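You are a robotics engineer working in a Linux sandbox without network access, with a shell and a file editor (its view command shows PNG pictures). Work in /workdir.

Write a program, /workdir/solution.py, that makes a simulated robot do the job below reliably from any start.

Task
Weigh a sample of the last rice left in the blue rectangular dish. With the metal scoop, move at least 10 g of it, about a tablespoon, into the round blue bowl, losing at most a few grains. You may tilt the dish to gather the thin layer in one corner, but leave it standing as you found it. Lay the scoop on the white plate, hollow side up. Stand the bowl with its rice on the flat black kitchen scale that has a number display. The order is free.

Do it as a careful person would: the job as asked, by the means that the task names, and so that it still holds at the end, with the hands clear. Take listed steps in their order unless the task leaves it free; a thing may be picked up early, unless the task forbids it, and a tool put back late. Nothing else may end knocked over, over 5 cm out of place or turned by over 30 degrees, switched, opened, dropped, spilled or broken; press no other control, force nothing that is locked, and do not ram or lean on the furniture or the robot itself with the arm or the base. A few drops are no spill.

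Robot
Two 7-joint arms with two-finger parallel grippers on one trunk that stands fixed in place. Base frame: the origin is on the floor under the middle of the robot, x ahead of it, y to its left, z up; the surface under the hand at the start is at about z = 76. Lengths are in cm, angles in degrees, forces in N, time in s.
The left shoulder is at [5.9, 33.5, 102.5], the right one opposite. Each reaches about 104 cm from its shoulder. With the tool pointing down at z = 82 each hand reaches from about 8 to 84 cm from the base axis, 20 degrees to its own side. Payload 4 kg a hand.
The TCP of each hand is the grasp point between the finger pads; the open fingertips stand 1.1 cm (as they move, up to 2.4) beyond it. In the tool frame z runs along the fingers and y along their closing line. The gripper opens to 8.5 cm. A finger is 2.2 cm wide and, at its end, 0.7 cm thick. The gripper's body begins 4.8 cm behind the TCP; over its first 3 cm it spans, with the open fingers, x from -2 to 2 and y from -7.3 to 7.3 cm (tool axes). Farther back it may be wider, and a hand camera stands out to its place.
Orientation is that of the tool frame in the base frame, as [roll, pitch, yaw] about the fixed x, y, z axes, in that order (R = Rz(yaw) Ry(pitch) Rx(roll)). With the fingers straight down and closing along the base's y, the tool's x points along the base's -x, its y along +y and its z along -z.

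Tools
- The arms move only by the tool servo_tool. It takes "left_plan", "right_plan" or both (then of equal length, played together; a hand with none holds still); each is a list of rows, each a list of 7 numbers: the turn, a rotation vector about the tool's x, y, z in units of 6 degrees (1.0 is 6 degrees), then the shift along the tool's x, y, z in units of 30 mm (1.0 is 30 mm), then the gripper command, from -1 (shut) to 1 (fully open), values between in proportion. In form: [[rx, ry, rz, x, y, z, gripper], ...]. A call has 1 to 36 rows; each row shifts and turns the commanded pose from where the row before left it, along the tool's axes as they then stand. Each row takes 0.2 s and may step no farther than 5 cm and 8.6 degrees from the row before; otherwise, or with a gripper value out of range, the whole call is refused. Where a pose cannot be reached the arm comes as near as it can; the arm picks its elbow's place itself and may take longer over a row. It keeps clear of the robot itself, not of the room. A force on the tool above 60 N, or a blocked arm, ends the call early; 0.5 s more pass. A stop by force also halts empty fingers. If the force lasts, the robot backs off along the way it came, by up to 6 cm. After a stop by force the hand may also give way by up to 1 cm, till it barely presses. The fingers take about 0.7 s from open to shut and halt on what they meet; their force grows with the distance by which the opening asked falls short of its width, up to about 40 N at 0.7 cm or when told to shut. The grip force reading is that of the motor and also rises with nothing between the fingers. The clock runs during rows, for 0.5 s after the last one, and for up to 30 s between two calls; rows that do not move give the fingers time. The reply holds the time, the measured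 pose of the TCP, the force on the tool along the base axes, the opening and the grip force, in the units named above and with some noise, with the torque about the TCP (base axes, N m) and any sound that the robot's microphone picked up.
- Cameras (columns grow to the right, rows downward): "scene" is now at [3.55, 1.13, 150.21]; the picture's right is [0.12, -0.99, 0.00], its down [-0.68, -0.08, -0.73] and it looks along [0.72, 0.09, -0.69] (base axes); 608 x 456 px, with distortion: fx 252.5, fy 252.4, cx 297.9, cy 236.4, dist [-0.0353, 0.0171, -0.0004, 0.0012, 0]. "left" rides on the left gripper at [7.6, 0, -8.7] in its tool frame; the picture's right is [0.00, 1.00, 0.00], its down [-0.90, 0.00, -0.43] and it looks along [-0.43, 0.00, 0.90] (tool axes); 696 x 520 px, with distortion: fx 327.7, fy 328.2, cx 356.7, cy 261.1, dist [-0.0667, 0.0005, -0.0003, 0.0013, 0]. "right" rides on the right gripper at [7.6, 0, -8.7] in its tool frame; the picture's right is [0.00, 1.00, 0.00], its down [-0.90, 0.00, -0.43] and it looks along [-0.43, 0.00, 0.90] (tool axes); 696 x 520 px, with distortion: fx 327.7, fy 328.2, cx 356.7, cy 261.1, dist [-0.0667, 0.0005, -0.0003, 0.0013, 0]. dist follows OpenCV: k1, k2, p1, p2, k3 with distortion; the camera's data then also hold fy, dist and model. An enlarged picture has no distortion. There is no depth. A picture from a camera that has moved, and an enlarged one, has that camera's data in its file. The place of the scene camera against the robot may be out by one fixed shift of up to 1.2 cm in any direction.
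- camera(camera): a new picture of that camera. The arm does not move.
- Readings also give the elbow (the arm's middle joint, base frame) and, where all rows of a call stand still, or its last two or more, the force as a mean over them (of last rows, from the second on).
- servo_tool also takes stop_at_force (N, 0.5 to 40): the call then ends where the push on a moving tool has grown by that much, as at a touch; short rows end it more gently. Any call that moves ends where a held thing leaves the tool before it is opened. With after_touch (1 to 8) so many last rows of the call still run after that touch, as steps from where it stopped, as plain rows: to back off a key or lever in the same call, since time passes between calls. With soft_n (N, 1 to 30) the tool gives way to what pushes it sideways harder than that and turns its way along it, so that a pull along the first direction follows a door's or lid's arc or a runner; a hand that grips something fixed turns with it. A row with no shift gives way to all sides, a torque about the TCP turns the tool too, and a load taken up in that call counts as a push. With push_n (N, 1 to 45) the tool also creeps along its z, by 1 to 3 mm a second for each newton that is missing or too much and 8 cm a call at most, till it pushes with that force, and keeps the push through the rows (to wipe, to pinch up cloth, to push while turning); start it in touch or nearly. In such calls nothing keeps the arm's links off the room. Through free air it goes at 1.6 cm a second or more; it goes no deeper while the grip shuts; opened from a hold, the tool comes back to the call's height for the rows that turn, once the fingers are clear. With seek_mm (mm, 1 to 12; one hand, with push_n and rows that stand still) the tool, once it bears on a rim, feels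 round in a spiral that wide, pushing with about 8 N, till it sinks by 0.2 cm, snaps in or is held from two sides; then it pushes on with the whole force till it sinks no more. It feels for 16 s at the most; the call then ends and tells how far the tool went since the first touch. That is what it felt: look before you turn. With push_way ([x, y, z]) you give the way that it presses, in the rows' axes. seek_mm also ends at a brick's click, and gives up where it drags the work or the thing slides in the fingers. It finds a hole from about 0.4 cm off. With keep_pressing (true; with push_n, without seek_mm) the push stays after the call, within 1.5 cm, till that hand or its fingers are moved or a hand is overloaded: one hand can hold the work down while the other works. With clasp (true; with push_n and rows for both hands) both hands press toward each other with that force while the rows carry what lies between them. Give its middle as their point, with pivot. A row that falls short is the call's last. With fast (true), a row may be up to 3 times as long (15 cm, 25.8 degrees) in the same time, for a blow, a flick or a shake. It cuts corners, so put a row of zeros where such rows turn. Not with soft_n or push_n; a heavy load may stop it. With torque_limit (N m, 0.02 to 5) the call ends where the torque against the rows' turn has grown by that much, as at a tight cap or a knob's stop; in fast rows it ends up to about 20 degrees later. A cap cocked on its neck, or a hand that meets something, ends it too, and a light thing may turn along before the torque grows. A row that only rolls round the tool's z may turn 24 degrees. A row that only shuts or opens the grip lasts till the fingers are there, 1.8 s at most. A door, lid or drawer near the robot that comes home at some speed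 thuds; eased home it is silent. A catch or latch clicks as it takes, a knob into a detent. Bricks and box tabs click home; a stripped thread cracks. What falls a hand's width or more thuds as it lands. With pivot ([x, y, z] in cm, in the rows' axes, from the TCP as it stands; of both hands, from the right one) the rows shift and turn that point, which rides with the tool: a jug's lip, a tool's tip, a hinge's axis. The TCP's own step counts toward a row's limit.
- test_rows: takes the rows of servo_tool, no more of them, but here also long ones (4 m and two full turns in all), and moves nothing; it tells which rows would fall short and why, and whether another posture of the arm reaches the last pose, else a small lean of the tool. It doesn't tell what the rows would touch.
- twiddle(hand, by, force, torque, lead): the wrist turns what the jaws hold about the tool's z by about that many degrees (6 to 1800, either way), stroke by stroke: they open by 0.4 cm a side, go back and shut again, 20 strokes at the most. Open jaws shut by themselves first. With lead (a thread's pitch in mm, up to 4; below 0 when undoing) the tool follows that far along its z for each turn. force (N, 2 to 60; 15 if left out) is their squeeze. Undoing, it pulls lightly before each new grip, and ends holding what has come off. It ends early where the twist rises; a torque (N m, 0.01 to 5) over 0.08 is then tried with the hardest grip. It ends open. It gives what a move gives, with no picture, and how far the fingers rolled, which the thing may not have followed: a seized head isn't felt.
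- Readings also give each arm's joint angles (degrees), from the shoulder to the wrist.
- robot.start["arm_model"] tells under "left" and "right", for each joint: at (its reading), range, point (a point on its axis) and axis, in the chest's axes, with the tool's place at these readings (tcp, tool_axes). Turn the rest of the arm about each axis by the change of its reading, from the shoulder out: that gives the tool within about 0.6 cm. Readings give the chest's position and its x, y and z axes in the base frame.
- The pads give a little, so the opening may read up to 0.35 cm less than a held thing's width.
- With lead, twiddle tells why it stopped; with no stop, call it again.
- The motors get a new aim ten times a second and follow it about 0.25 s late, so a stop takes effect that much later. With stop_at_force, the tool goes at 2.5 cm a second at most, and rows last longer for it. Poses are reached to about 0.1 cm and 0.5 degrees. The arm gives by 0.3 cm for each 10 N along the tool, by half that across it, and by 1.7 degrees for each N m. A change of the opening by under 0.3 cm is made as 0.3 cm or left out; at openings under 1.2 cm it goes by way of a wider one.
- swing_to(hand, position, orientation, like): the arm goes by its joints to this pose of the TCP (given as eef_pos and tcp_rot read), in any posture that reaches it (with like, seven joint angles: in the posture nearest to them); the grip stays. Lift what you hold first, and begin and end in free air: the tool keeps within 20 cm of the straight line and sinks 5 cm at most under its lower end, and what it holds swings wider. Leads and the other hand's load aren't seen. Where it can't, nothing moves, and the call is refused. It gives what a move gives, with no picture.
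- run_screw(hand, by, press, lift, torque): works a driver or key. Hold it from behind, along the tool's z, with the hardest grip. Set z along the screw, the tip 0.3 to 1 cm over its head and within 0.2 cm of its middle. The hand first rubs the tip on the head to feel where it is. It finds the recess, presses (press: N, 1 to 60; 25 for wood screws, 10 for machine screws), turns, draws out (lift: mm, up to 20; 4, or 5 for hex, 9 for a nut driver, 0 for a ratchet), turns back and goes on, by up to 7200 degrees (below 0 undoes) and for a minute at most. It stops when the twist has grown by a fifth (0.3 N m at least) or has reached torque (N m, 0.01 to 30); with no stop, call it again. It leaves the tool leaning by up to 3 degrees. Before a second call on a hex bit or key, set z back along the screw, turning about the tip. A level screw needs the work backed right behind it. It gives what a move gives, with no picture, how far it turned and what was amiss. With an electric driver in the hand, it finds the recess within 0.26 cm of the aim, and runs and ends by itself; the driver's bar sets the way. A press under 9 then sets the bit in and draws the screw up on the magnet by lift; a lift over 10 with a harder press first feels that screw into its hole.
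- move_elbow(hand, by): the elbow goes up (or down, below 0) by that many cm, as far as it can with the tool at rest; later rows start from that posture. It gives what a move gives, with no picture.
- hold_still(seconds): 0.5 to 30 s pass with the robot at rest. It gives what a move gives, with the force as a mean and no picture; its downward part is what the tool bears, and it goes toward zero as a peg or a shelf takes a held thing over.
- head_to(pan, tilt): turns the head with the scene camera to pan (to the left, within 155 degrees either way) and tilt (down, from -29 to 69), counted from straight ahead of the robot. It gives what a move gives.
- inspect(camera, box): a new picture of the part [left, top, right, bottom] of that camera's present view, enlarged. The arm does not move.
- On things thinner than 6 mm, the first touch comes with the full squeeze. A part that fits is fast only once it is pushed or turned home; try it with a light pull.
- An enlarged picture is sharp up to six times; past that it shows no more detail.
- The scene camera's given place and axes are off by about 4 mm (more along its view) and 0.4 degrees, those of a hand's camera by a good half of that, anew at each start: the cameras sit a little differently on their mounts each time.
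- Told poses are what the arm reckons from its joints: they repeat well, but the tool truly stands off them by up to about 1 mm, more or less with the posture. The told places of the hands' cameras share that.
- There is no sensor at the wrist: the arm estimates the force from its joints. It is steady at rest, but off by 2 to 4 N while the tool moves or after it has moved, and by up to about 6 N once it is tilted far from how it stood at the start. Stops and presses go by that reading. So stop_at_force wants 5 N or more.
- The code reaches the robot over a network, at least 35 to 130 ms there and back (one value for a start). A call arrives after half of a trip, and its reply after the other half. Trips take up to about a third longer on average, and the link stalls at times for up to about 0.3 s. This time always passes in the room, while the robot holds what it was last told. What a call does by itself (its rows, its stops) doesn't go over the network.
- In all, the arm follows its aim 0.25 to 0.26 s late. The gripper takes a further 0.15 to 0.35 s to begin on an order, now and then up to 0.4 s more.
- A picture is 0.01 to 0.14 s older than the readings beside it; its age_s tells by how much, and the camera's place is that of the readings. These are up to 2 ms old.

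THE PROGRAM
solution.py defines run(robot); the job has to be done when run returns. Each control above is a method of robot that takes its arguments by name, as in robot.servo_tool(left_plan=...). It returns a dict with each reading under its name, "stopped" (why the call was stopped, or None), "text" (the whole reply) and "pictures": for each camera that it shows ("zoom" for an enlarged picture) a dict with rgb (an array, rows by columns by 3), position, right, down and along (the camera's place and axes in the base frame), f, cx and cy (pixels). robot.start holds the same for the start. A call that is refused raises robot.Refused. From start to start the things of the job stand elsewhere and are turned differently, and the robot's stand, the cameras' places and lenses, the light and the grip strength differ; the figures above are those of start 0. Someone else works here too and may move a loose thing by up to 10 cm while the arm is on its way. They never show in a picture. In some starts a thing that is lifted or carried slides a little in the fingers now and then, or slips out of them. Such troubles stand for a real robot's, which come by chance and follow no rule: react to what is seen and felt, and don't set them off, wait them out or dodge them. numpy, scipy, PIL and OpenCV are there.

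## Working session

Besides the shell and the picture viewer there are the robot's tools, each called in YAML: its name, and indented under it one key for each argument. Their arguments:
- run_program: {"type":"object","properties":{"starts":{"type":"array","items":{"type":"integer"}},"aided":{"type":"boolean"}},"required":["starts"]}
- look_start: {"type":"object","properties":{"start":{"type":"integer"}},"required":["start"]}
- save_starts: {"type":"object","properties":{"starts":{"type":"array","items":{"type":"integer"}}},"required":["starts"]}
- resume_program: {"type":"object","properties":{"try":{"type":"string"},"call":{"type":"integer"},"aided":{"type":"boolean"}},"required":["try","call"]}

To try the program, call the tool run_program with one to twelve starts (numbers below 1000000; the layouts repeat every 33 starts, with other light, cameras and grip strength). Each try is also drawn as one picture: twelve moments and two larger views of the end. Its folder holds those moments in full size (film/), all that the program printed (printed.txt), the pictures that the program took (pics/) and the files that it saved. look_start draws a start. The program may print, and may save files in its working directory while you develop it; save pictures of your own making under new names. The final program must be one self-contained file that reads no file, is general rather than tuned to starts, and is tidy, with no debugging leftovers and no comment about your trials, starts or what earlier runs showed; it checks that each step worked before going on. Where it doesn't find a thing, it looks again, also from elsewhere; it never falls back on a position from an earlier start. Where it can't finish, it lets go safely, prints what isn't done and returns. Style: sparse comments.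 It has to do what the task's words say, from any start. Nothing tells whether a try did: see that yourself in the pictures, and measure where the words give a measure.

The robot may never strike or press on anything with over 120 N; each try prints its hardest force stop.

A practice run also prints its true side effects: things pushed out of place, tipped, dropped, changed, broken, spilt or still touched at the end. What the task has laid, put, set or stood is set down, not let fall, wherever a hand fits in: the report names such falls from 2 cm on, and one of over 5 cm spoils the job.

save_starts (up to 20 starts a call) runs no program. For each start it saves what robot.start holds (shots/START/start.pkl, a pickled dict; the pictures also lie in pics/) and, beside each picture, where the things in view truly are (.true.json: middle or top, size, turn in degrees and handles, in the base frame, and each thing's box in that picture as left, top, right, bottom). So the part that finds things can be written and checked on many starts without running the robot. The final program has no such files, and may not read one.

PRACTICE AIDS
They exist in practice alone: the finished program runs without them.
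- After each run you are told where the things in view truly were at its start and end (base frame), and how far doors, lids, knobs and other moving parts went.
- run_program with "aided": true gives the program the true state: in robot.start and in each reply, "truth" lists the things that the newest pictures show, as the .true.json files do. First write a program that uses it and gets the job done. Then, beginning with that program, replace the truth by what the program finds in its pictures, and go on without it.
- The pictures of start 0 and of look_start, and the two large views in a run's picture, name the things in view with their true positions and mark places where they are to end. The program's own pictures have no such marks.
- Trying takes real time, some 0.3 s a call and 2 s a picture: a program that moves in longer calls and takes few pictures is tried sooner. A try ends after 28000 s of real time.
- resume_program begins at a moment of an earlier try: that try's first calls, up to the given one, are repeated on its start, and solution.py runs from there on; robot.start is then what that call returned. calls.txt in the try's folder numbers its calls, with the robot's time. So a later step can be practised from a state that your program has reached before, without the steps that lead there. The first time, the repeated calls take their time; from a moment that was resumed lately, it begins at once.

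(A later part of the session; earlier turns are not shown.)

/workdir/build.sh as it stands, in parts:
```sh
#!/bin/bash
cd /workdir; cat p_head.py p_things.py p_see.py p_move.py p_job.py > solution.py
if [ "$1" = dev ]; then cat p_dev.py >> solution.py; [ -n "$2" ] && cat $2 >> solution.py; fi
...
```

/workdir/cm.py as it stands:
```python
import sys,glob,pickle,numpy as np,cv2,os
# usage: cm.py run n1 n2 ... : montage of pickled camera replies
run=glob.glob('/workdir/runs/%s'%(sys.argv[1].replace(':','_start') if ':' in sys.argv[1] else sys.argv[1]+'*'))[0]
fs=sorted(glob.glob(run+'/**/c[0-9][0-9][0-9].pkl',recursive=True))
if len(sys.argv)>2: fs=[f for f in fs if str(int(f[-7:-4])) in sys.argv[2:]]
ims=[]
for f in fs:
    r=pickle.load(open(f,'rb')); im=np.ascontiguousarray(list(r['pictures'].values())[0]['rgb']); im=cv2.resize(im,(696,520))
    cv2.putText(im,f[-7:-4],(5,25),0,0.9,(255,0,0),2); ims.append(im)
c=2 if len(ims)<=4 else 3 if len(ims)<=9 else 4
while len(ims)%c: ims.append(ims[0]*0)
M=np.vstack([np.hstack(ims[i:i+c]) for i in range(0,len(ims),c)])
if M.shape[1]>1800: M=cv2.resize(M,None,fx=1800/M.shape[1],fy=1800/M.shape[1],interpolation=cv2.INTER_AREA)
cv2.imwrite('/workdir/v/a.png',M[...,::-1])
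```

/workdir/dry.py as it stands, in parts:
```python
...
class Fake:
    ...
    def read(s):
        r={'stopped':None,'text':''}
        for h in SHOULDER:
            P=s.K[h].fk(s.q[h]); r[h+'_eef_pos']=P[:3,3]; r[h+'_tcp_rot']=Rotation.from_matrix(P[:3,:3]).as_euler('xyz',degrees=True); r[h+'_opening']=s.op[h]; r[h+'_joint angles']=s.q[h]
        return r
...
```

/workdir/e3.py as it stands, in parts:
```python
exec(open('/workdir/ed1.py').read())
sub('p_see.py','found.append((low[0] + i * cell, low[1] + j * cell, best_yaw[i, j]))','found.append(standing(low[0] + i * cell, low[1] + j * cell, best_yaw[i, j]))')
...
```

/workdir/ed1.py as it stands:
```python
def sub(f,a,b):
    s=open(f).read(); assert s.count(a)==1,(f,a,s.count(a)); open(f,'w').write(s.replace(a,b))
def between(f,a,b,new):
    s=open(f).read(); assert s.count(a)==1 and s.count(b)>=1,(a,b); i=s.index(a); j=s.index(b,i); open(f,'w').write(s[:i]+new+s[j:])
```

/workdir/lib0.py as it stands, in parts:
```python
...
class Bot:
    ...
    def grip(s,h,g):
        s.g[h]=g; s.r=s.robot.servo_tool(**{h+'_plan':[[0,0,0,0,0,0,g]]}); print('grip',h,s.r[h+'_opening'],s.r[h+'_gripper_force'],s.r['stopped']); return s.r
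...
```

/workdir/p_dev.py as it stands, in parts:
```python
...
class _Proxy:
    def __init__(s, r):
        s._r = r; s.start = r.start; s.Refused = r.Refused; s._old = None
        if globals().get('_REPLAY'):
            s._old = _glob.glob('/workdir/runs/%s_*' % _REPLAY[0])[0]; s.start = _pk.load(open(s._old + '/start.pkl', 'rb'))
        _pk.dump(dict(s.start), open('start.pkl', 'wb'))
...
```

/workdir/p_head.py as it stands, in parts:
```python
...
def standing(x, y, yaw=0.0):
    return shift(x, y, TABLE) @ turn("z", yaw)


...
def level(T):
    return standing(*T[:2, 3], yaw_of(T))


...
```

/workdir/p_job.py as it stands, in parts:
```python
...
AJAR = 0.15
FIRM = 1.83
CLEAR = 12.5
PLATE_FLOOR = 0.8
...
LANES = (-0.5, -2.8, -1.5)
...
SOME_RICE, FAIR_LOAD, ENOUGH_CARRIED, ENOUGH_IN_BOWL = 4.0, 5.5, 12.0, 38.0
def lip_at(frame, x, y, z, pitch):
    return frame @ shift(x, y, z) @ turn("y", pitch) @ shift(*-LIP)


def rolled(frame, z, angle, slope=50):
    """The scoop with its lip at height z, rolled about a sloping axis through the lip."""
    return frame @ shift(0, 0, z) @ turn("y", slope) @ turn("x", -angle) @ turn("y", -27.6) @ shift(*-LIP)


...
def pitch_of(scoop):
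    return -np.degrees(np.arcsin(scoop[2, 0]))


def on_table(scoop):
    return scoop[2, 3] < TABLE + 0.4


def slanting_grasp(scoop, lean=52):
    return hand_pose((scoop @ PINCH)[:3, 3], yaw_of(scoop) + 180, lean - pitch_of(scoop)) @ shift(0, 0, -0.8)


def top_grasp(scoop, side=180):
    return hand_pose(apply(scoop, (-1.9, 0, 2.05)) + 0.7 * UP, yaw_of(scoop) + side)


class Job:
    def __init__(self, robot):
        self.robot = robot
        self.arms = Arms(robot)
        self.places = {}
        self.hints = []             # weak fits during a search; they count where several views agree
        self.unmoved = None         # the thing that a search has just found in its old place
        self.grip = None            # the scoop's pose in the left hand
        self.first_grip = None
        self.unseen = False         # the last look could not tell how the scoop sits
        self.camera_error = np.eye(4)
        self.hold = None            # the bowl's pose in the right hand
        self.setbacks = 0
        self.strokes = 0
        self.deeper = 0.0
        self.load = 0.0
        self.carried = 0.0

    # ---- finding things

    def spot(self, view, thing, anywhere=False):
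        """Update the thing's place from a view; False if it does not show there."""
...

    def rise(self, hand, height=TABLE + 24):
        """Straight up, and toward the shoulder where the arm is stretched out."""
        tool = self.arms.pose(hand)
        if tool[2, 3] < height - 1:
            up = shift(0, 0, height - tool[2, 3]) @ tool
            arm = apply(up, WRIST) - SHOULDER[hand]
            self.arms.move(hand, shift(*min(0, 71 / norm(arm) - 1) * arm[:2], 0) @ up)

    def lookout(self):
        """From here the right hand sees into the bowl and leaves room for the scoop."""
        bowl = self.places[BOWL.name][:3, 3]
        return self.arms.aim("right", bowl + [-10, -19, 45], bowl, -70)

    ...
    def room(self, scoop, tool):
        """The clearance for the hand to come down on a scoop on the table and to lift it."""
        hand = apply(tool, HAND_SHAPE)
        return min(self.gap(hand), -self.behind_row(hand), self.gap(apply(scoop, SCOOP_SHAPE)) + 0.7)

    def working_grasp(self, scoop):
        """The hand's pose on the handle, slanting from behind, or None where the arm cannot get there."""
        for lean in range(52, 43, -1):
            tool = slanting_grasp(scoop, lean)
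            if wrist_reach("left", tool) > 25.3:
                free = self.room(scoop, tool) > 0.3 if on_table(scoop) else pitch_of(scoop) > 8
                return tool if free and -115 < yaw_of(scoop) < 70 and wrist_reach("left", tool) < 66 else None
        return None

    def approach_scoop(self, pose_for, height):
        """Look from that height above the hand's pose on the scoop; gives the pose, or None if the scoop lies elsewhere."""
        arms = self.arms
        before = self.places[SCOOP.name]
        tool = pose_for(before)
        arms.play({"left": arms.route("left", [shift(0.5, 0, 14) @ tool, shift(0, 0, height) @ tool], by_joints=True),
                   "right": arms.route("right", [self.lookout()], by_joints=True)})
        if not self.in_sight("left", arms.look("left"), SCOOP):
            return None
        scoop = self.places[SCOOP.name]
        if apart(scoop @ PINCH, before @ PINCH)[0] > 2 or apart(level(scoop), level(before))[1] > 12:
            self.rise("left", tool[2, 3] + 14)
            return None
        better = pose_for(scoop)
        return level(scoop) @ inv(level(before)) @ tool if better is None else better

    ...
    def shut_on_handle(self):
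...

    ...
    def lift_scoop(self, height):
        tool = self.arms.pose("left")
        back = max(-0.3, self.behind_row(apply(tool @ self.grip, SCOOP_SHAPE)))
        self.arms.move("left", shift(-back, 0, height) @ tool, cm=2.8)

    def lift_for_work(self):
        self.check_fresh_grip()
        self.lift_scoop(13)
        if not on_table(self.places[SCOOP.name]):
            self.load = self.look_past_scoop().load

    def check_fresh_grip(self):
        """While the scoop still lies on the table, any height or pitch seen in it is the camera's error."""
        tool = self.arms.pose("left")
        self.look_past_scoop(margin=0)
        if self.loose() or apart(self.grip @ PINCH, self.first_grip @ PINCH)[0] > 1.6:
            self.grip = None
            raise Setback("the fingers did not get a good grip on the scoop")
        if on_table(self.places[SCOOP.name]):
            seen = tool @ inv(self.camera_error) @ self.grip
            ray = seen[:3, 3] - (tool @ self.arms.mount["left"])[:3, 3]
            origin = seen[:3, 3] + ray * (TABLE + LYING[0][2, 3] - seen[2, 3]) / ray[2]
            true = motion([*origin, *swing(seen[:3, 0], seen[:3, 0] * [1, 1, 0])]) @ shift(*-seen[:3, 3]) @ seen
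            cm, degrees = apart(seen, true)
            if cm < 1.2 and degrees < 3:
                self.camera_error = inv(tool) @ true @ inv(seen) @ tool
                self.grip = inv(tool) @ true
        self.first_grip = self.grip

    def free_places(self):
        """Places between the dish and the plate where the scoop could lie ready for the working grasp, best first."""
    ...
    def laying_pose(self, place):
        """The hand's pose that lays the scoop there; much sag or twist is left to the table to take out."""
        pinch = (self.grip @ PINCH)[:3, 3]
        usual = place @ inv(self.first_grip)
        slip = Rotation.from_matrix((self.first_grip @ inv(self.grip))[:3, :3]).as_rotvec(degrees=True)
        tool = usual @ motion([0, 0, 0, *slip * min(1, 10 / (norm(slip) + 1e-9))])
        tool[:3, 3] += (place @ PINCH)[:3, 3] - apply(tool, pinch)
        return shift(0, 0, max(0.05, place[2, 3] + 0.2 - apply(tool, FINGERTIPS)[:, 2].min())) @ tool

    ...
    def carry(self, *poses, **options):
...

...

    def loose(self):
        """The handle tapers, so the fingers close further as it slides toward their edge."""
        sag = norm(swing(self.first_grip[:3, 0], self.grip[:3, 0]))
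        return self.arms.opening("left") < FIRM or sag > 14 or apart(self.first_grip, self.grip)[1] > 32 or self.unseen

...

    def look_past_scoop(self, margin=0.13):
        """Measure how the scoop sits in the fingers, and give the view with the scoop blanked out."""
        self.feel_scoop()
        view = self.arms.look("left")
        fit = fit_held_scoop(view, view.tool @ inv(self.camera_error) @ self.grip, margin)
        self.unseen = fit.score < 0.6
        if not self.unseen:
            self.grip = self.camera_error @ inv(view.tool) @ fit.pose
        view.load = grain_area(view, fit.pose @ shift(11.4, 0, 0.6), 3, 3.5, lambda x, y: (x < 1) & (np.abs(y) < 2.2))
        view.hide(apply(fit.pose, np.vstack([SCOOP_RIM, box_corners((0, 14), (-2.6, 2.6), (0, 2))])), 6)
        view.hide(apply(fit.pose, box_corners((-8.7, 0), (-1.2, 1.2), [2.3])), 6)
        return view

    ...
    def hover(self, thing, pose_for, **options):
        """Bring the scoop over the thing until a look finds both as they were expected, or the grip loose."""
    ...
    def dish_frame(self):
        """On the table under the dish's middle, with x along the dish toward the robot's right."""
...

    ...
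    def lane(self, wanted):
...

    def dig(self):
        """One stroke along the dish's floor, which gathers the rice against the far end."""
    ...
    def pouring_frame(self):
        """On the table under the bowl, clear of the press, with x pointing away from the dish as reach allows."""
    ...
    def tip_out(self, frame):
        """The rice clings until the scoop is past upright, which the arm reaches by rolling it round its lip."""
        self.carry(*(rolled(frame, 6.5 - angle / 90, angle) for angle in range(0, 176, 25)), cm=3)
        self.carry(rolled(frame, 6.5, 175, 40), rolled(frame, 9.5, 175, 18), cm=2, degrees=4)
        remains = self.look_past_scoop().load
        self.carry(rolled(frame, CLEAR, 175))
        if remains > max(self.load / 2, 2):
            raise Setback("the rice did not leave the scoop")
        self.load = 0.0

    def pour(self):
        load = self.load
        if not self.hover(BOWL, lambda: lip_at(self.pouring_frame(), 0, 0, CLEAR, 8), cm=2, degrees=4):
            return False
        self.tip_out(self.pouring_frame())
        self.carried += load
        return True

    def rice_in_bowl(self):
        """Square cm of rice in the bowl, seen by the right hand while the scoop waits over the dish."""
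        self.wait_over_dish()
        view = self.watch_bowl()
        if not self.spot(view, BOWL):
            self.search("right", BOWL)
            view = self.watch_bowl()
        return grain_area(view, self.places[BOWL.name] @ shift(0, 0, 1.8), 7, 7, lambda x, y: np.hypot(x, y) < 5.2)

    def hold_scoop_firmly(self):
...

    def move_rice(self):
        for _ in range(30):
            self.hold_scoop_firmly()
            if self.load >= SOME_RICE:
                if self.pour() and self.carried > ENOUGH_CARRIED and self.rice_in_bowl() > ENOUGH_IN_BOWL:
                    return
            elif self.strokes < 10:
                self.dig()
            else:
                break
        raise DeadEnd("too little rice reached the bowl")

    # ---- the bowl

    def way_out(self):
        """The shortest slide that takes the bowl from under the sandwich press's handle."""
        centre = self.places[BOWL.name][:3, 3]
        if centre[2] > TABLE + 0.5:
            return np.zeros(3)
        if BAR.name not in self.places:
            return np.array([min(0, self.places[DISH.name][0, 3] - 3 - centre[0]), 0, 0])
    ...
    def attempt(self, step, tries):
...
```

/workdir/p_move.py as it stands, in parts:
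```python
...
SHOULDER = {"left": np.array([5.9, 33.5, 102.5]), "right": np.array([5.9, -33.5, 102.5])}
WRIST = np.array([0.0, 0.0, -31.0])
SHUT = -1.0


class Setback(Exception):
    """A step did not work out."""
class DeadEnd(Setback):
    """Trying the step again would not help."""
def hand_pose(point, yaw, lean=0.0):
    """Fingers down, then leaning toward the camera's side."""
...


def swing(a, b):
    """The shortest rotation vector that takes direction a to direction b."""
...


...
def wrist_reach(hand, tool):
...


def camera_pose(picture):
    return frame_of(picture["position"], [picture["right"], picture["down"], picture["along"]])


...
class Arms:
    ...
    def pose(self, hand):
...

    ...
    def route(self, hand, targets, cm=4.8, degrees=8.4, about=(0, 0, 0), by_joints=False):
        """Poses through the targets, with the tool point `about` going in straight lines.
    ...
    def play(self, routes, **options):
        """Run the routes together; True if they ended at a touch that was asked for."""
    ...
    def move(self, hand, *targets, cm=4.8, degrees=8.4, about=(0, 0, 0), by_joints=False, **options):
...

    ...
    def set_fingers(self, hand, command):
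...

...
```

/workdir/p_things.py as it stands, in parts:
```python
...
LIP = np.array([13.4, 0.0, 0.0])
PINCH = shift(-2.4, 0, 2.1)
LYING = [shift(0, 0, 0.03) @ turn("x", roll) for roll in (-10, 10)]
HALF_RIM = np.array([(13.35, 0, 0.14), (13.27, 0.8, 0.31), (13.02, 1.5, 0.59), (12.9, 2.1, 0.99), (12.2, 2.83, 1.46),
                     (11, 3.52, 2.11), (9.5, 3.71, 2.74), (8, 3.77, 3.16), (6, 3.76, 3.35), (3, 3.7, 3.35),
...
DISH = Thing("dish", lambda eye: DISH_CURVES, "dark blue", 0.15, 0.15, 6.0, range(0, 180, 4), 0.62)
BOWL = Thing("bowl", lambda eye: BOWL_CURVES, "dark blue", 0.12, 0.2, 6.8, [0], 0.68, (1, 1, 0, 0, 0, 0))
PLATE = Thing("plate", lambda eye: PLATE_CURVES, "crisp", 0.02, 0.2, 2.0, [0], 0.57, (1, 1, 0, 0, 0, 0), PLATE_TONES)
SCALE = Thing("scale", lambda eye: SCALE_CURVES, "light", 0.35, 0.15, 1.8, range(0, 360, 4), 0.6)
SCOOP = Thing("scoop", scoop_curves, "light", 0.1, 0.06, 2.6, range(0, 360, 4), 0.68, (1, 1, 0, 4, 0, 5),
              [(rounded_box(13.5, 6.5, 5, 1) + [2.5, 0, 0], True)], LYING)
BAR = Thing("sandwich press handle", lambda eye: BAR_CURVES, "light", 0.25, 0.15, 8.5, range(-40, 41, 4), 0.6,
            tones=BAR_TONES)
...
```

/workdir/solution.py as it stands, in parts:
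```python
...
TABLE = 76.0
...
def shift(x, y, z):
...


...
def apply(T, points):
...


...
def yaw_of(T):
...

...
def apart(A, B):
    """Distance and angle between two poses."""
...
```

```bash
cd /workdir && python3 cm.py 026:231 22 29 33 46; cp v/a.png v/b.png; python3 cm.py 026:232 47 54 58 43; python3 -c "
import cv2,numpy as np
a=cv2.imread('v/b.png');b=cv2.imread('v/a.png');im=np.hstack([a,b]); cv2.imwrite('v/a.png',cv2.resize(im,None,fx=1900/im.shape[1],fy=1900/im.shape[1],interpolation=cv2.INTER_AREA))"
```

```text
(no output)
```

View /workdir/v/a.png

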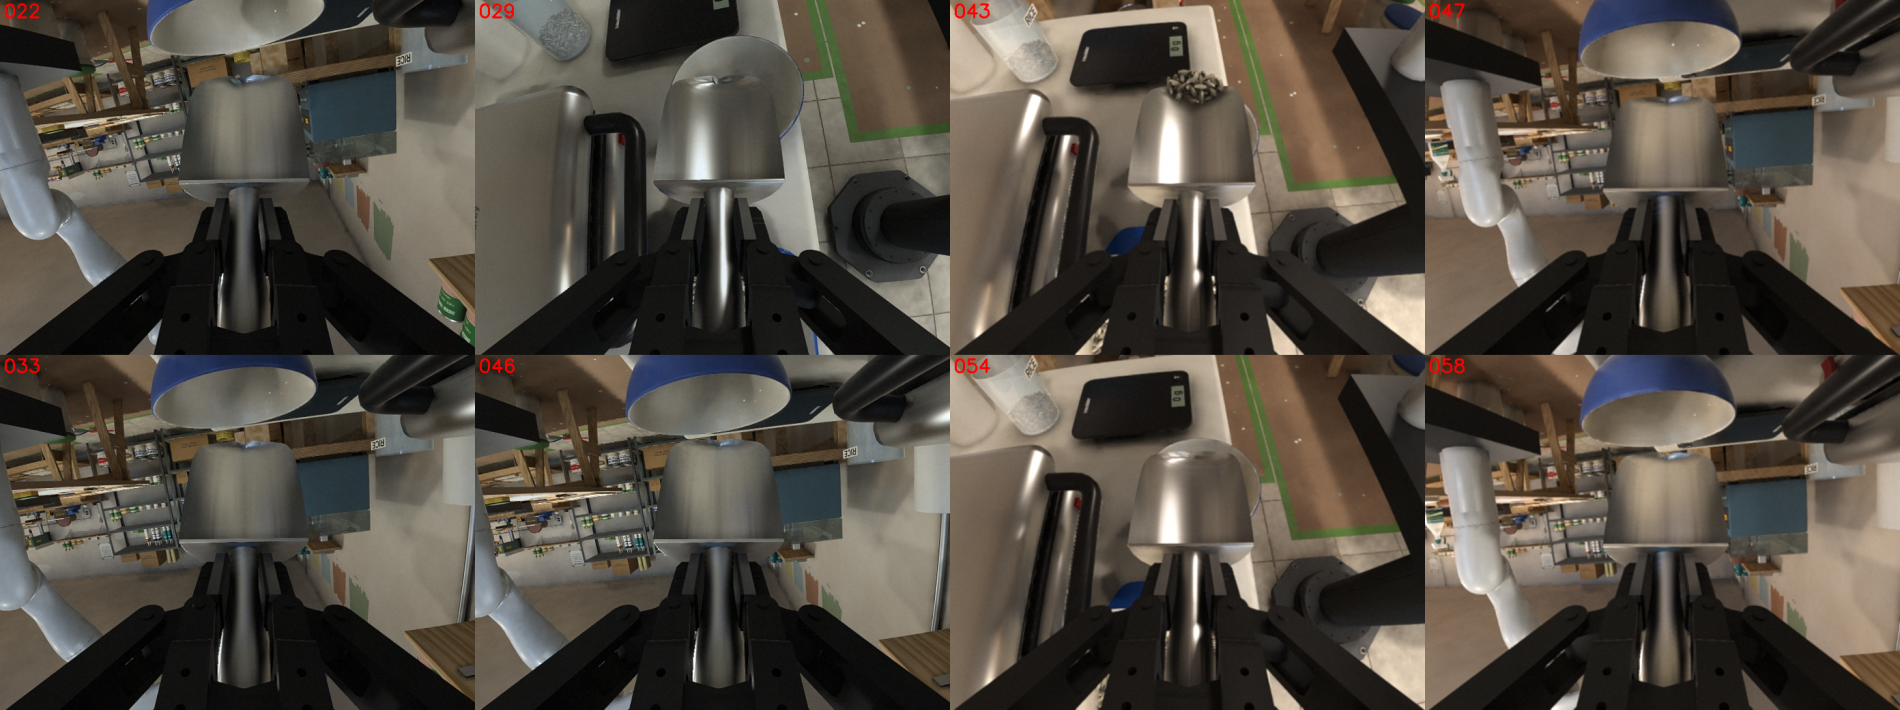

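```bash
cd /workdir && mkdir -p bak026 && cp p_*.py bak026/ && cat ed1.py && cat > e27.py <<'EOF'
exec(open('/workdir/ed1.py').read())
J='p_job.py'
sub(J,'''FIRM = 1.83
''','''GOOD_GRIP = (1.83, 2.16)    # the handle tapers, so the opening tells where the fingers sit on it
''')
sub('p_things.py','''PINCH = shift(-2.4, 0, 2.1)
''','''PINCH = shift(-2.4, 0, 2.1)
HINGE = np.array([-4.5, 0.0, 2.3])
''')
between(J,'def slanting_grasp(','def top_grasp(','''def slanting_grasp(scoop):
    """The hand's pose on the handle from behind, steeper where the wrist would come too near the shoulder."""
    for lean in range(52, 43, -1):
        tool = hand_pose((scoop @ PINCH)[:3, 3], yaw_of(scoop) + 180, lean - pitch_of(scoop)) @ shift(0, 0, -0.8)
        if wrist_reach("left", tool) > NEAREST:
            break
    return tool


''')
sub('p_move.py','''SHUT = -1.0
''','''NEAREST, FARTHEST = 25.3, 71.0
SHUT = -1.0
''')
sub('p_move.py','''def camera_pose(''','''def within_reach(hand, tool):
    """The pose, drawn toward the shoulder if the arm would be stretched out there."""
    arm = apply(tool, WRIST) - SHOULDER[hand]
    return shift(*min(0, FARTHEST / norm(arm) - 1) * arm[:2], 0) @ tool


def camera_pose(''')
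between(J,'    def rise(','    def lookout(','''    def rise(self, hand, height=TABLE + 24):
        tool = self.arms.pose(hand)
        if tool[2, 3] < height - 1:
            self.arms.move(hand, within_reach(hand, shift(0, 0, height - tool[2, 3]) @ tool))

''')
between(J,'    def working_grasp(','    def approach_scoop(','''    def working_grasp(self, scoop):
        """The slanting grasp, or None where the arm cannot get there."""
        tool = slanting_grasp(scoop)
        if on_table(scoop):
            free = self.room(scoop, tool) > 0.3
        else:
            free = np.all(np.less(apart(scoop, self.rest()), (7, 40)))
        return tool if free and -115 < yaw_of(scoop) < 70 and NEAREST < wrist_reach("left", tool) < 66 else None

''')
sub(J,'''        arms.play({"left": arms.route("left", [shift(0.5, 0, 14) @ tool, shift(0, 0, height) @ tool], by_joints=True),
''','''        above = [within_reach("left", shift(0.5, 0, 14) @ tool), shift(0, 0, height) @ tool]
        arms.play({"left": arms.route("left", above, by_joints=True),
''')
sub(J,'''        self.arms.move("left", shift(-back, 0, height) @ tool, cm=2.8)
''','''        self.arms.move("left", within_reach("left", shift(-back, 0, height) @ tool), cm=2.8)
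''')
between(J,'    def lift_for_work(','    def check_fresh_grip(','''    def lift_for_work(self):
        """Lift the scoop; if the grip is poor, or lets it sag at once, put it back and grip it again."""
        for tries_left in (3, 2, 1, 0):
            self.check_fresh_grip()
            place, opening = self.places[SCOOP.name], self.arms.opening("left")
            if GOOD_GRIP[0] < opening < GOOD_GRIP[1] or not tries_left:
                self.least_opening = min(GOOD_GRIP[0], opening - 0.08)
                self.lift_scoop(13)
                self.load = self.look_past_scoop().load * (not on_table(place))
                if not self.loose() or not tries_left:
                    return
            self.regrip(place if on_table(place) else self.rest())

    def regrip(self, place):
        arms = self.arms
        tool = self.laying_pose(place)
        arms.move("left", shift(0, 0, 1.5) @ tool, tool, cm=1, stop_at_force=8)
        if apart(arms.pose("left"), tool)[0] > 2:
            arms.move("left", tool, cm=1, stop_at_force=12)
        arms.set_fingers("left", -0.2)
        self.grip, self.places[SCOOP.name] = None, place
        arms.move("left", slanting_grasp(place), cm=0.6, degrees=4, stop_at_force=8)
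        self.shut_on_handle()

''')
sub(J,'''        if self.loose() or apart(self.grip @ PINCH''','''        if self.slipped() or apart(self.grip @ PINCH''')
sub(J,'''                self.grip = inv(tool) @ true
''','''                self.grip, self.places[SCOOP.name] = inv(tool) @ true, true
''')
sub(J,'''        pinch = (self.grip @ PINCH)[:3, 3]
''','')
sub(J,'''(place @ PINCH)[:3, 3] - apply(tool, pinch)''','''apply(place, HINGE) - apply(tool @ self.grip, HINGE)''')
between(J,'    def loose(','    def look_past_scoop(','''    def slipped(self):
        sag = norm(swing(self.first_grip[:3, 0], self.grip[:3, 0]))
        return sag > 14 or apart(self.first_grip, self.grip)[1] > 32 or self.unseen

    def loose(self):
        return self.slipped() or self.arms.opening("left") < self.least_opening

    def rest(self):
        """The scoop lying in the dish, its handle on the rim."""
        return lip_at(self.dish_frame(), 7.6, self.lane(LANES[0]), 0.5, 13)

    def reseat(self):
        """Rest the scoop in the dish and take a fresh grip."""
        def above():
            return within_reach("left", shift(0, 0, 15) @ self.laying_pose(self.rest()))

        arms = self.arms
        hanging = -apply(arms.pose("left") @ self.grip, LIP)[2] + arms.pose("left")[2, 3]
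        self.rise("left", TABLE + max(22, hanging + 10))
        arms.move("left", above(), cm=2.5, degrees=6, by_joints=self.load < 1)
        self.spot(self.look_past_scoop(), DISH)
        arms.move("left", above(), cm=2.5)
        self.regrip(self.rest())
        self.lift_for_work()

''')
sub(J,'''        self.unseen = False ''','''        self.least_opening = GOOD_GRIP[0]
        self.unseen = False ''')
sub(J,'''        remains = self.look_past_scoop().load
        self.carry(rolled(frame, CLEAR, 175))
        if remains > max(self.load / 2, 2):
            raise Setback("the rice did not leave the scoop")
        self.load = 0.0
''','''        self.load = 0.0
        self.look_past_scoop()
        self.carry(rolled(frame, CLEAR, 175))
''')
between(J,'    def pour(','    def rice_in_bowl(','''    def pour(self):
        if self.hover(BOWL, lambda: lip_at(self.pouring_frame(), 0, 0, CLEAR, 8), cm=2, degrees=4):
            self.carried += self.load
            self.tip_out(self.pouring_frame())
            before, self.in_bowl = self.in_bowl, self.rice_in_bowl()
            if self.in_bowl < min(before + 1, ENOUGH_IN_BOWL):
                raise Setback("no more rice shows in the bowl")

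''')
between(J,'    def move_rice(','    # ---- the bowl','''    def move_rice(self):
        for _ in range(30):
            if self.carried > ENOUGH_CARRIED and self.in_bowl > ENOUGH_IN_BOWL:
                return
            self.hold_scoop_firmly()
            if self.load >= SOME_RICE:
                self.pour()
            elif self.strokes < 10:
                self.dig()
            else:
                break
        raise DeadEnd("too little rice reached the bowl")

''')
sub(J,'''        self.carried = 0.0
''','''        self.carried = 0.0
        self.in_bowl = 0.0
''')
EOF
python3 e27.py && ./build.sh && python3 -m pyflakes solution.py; grep -n "FIRM" solution.py; cat dryall.sh; cat build.sh
```

```text
def sub(f,a,b):
    s=open(f).read(); assert s.count(a)==1,(f,a,s.count(a)); open(f,'w').write(s.replace(a,b))
def between(f,a,b,new):
    s=open(f).read(); assert s.count(a)==1 and s.count(b)>=1,(a,b); i=s.index(a); j=s.index(b,i); open(f,'w').write(s[:i]+new+s[j:])
1376 solution.py
cd /workdir; (python3 dry.py "range(0,17)" > d1.txt 2>&1 & python3 dry.py "range(17,33)" > d2.txt 2>&1; wait); cat d1.txt d2.txt | grep -v "no truth" | uniq | sed 's/move_rice\///g' | cut -c1-${1:-330}
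#!/bin/bash
cd /workdir; cat p_head.py p_things.py p_see.py p_move.py p_job.py > solution.py
if [ "$1" = dev ]; then cat p_dev.py >> solution.py; [ -n "$2" ] && cat $2 >> solution.py; fi
python3 -m py_compile solution.py && wc -l solution.py
python3.13: No module named pyflakes
```

```bash
cd /workdir && sed -n 20,25p runs/026_start202/calls.txt | cut -c1-150; sed -n 30,34p runs/026_start228/calls.txt | cut -c1-150; time bash dryall.sh 200 > dry27.txt; grep -c 'Setback\|Not done\|Error' dry27.txt; head -8 dry27.txt
```

```text
20 61.7 s servo_tool
21 63.1 s servo_tool
22 63.2 s camera
23 65.4 s servo_tool
24 69.0 s servo_tool
25 69.2 s camera
30 68.8 s swing_to
31 71.0 s swing_to
32 73.4 s servo_tool
33 73.5 s camera
34 79.2 s servo_tool
0
== 0 scoop [59.7 30.4] 15 dish [59.  7.] bowl [ 55.5 -20.1] plate [62.5 54.8] bar [66.1 -7. ]
   t=99 
== 1 scoop [67.2 31.3] -178 dish [59. 12.] bowl [ 53.8 -12.1] plate [60.5 54.4] bar [66.1 -2. ]
   t=113 close_on_scoop/approach_scoop j7 left 0.0; turn_scoop_round/close_on_scoop j7 left 0.4; close_on_scoop/shut_on_handle j7 left 0.1; turn_scoop_round/lift_scoop j7 left 0.5; turn_scoop_round/la
== 2 scoop [64.3 31.7] 111 dish [59.  7.] bowl [ 55.1 -21.6] plate [63.2 58.3] bar [66.1 -7. ]
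   t=118 lay_scoop/put_scoop_down j5 left 66.5
== 3 scoop [57.8 21.6] 0 dish [59.  2.] bowl [ 60. -23.] plate [58.9 45.7] bar [ 66.1 -12. ]
   t=97 
real	0m24.550s
user	0m46.448s
sys	0m0.210s
```

```bash
cd /workdir && sed -i "s#runs/%s_\*' % _REPLAY\[0\]#runs/%s*' % _REPLAY[0]#" p_dev.py && cat > x3.py <<'EOF'
_run2 = run
def run(robot):
    global _REPLAY, GOOD_GRIP, _experiment, _LIMIT
    c = robot.start['clock']
    if abs(c - 65.4) < 0.35:
        _REPLAY = ('026_start202', 23); GOOD_GRIP = (1.83, 9); _LIMIT = 260
    else:
        _REPLAY = ('026_start228', 0); _LIMIT = 260
        def _experiment(p):
            job = Job(p); job.arms.reading = robot.start; job.arms.fingers['left'] = AJAR; job.setbacks = 1
            job.places = {BAR.name: standing(71.24, -12.21, -1), DISH.name: standing(64.21, 2.05, 90), SCALE.name: standing(69.81, -46.46, 0),
                          BOWL.name: standing(63.04, -23.31), PLATE.name: standing(70.32, 45.63)}
            job.places[SCOOP.name] = shift(0, 0, 1) @ level(job.rest())
            job.attempt(job.move_rice, 8); job.attempt(job.lay_scoop, 5)
    _run2(robot)
EOF
./build.sh dev x3.py
```

```text
1459 solution.py
```

resume_program:
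  try: "026_start202"
  call: 23
  aided: true

```text
start 202: the program ran to its end; ended at 262 s after 92 calls; force stops 0; side effects: none; picture: runs/027_start202/film.png
truly, at the start (base frame, cm): flour scoop middle [70.0, 17.0, 78.1], turned -180.0 degrees; oven dish middle [67.1, -4.4, 79.0], turned 82.0 degrees; cereal bowl middle [66.0, -31.7, 79.4], turned 9.0 degrees; side plate middle [74.1, 37.8, 77.0], turned 92.0 degrees; sandwich press switch middle [80.7, -28.0, 78.8], turned to -7.0 degrees (shut -7.0, open 7.0); induction plate heat dial middle [76.6, 71.1, 79.7], turned to 210.0 degrees (shut 210.0, open 0.0); kitchen scale tare button middle [66.2, -56.5, 77.9], slid to -0.0 (shut 0.0, open 0.2); kitchen scale middle [74.8, -51.0, 76.9], turned -90.0 degrees
truly, at the end (base frame, cm): flour scoop middle [71.8, 38.8, 78.9], turned 171.0 degrees; oven dish middle [67.1, -4.4, 79.0], turned 82.0 degrees; cereal bowl middle [76.6, -51.1, 81.2], turned 9.0 degrees; side plate middle [74.1, 37.8, 77.0], turned 92.0 degrees; kitchen scale pan top [76.6, -51.0, 77.8], turned -90.0 degrees; kitchen scale tare button middle [66.2, -56.5, 77.9], slid to -0.0 (shut 0.0, open 0.2); kitchen scale middle [74.8, -51.0, 76.9], turned -90.0 degrees; sandwich press switch middle [80.7, -28.0, 78.8], turned to -7.0 degrees (shut -7.0, open 7.0); rice tub middle [94.8, -51.0, 82.0], turned -90.0 degrees; slow cooker heat dial middle [86.1, 31.0, 81.2], turned to 210.0 degrees (shut 210.0, open 0.0); sandwich press plate middle [92.1, -17.0, 85.3], turned to -0.0 degrees (shut 0.0, open 100.0)
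truly, parts that move: sandwich press switch turns from -7 (shut) to 7 (open) degrees: -7 at the start, -7 to -7 on the way, -7 at the end; induction plate heat dial turns from 210 (shut) to 0 (open) degrees: 210 at the start, 210 to 210 on the way, 210 at the end; kitchen scale tare button slides from 0 (shut) to 2 (open) mm: -0 at the start, -0 to -0 on the way, -0 at the end; slow cooker heat dial turns from 210 (shut) to 0 (open) degrees: 210 at the start, 210 to 210 on the way, 210 at the end; sandwich press plate turns from 0 (shut) to 100 (open) degrees: -0 at the start, -0 to -0 on the way, -0 at the end
Setback: a move was stopped (stopped in row 5 (left hand): the held thing left the tool; the commanded pose is now the measured one).
Setback: a pose was out of reach.
Traceback (most recent call last):
  File "solution.py", line 1438, in run
    try: (globals().get('_experiment') or _run)(p)
         ~~~~~~~~~~~~~~~~~~~~~~~~~~~~~~~~~~~~~~^^^
  File "solution.py", line 1374, in run
    if not job.attempt(job.weigh, 5):
           ~~~~~~~~~~~^^^^^^^^^^^^^^
  File "solution.py", line 1351, in attempt
    step()
    ~~~~^^
  File "solution.py", line 1308, in weigh
    self.put_bowl_down(apply(self.places[SCALE.name], PAN))
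    ~~~~~~~~~~~~~~~~~~^^^^^^^^^^^^^^^^^^^^^^^^^^^^^^^^^^^^^
  File "solution.py", line 1302, in put_bowl_down
    arms.move("right", arms.pose("right") @ shift(0, 0, -12))
    ~~~~~~~~~^^^^^^^^^^^^^^^^^^^^^^^^^^^^^^^^^^^^^^^^^^^^^^^^
  File "solution.py", line 586, in move
    return self.play({hand: self.route(hand, targets, cm, degrees, about, by_joints)}, **options)
           ~~~~~~~~~^^^^^^^^^^^^^^^^^^^^^^^^^^^^^^^^^^^^^^^^^^^^^^^^^^^^^^^^^^^^^^^^^^^^^^^^^^^^^
  File "solution.py", line 572, in play
    self.reading = self.robot.servo_tool(**{k: v[first:first + 36] for k, v in plans.items()}, **options)
                   ~~~~~~~~~~~~~~~~~~~~~^^^^^^^^^^^^^^^^^^^^^^^^^^^^^^^^^^^^^^^^^^^^^^^^^^^^^^^^^^^^^^^^^
  File "solution.py", line 1404, in call
    if r.get('clock', 0) > globals().get('_LIMIT', 330) and name == 'servo_tool': raise RuntimeError('dev time limit')
                                                                                  ^^^^^^^^^^^^^^^^^^^^^^^^^^^^^^^^^^^^
RuntimeError: dev time limit
```

resume_program:
  try: "026_start228"
  call: 32
  aided: true

```text
start 228: the program ran to its end; ended at 167 s after 48 calls; force stops 0; side effects: none; picture: runs/028_start228/film.png
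truly, at the start (base frame, cm): flour scoop middle [65.8, 26.4, 78.1], turned 172.0 degrees; oven dish middle [64.0, 2.0, 79.0], turned 90.0 degrees; cereal bowl middle [62.9, -22.9, 79.4], turned 88.0 degrees; side plate middle [70.3, 46.1, 77.0], turned 177.0 degrees; kitchen scale pan top [71.6, -46.0, 77.8], turned -90.0 degrees; sandwich press switch middle [75.7, -23.0, 78.8], turned to -7.0 degrees (shut -7.0, open 7.0); kitchen scale middle [69.8, -46.0, 76.9], turned -90.0 degrees; kitchen scale tare button middle [61.2, -51.5, 77.9], slid to -0.0 (shut 0.0, open 0.2); sandwich press plate middle [87.1, -12.0, 85.3], turned to -0.0 degrees (shut 0.0, open 100.0); induction plate heat dial middle [71.7, 76.0, 79.7], turned to 210.0 degrees (shut 210.0, open 0.0); sandwich press middle [89.4, -12.0, 79.4], turned -90.0 degrees
truly, at the end (base frame, cm): flour scoop middle [68.0, 47.2, 78.9], turned 171.0 degrees; oven dish middle [64.0, 2.0, 79.0], turned 90.0 degrees; cereal bowl middle [62.9, -22.9, 79.4], turned 88.0 degrees; side plate middle [70.3, 46.1, 77.0], turned 177.0 degrees; kitchen scale pan top [71.6, -46.0, 77.8], turned -90.0 degrees; kitchen scale tare button middle [61.2, -51.5, 77.9], slid to -0.0 (shut 0.0, open 0.2); kitchen scale middle [69.8, -46.0, 76.9], turned -90.0 degrees; sandwich press switch middle [75.7, -23.0, 78.8], turned to -7.0 degrees (shut -7.0, open 7.0); slow cooker heat dial middle [81.1, 36.0, 81.2], turned to 210.0 degrees (shut 210.0, open 0.0); rice tub middle [89.8, -46.0, 82.0], turned -90.0 degrees; induction plate heat dial middle [71.7, 76.0, 79.7], turned to 210.0 degrees (shut 210.0, open 0.0)
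truly, parts that move: sandwich press switch turns from -7 (shut) to 7 (open) degrees: -7 at the start, -7 to -7 on the way, -7 at the end; kitchen scale tare button slides from 0 (shut) to 2 (open) mm: -0 at the start, -0 to -0 on the way, -0 at the end; sandwich press plate turns from 0 (shut) to 100 (open) degrees: -0 at the start, -0 to -0 on the way, -0 at the end; induction plate heat dial turns from 210 (shut) to 0 (open) degrees: 210 at the start, 210 to 210 on the way, 210 at the end; slow cooker heat dial turns from 210 (shut) to 0 (open) degrees: 210 at the start, 210 to 210 on the way, 210 at the end
```

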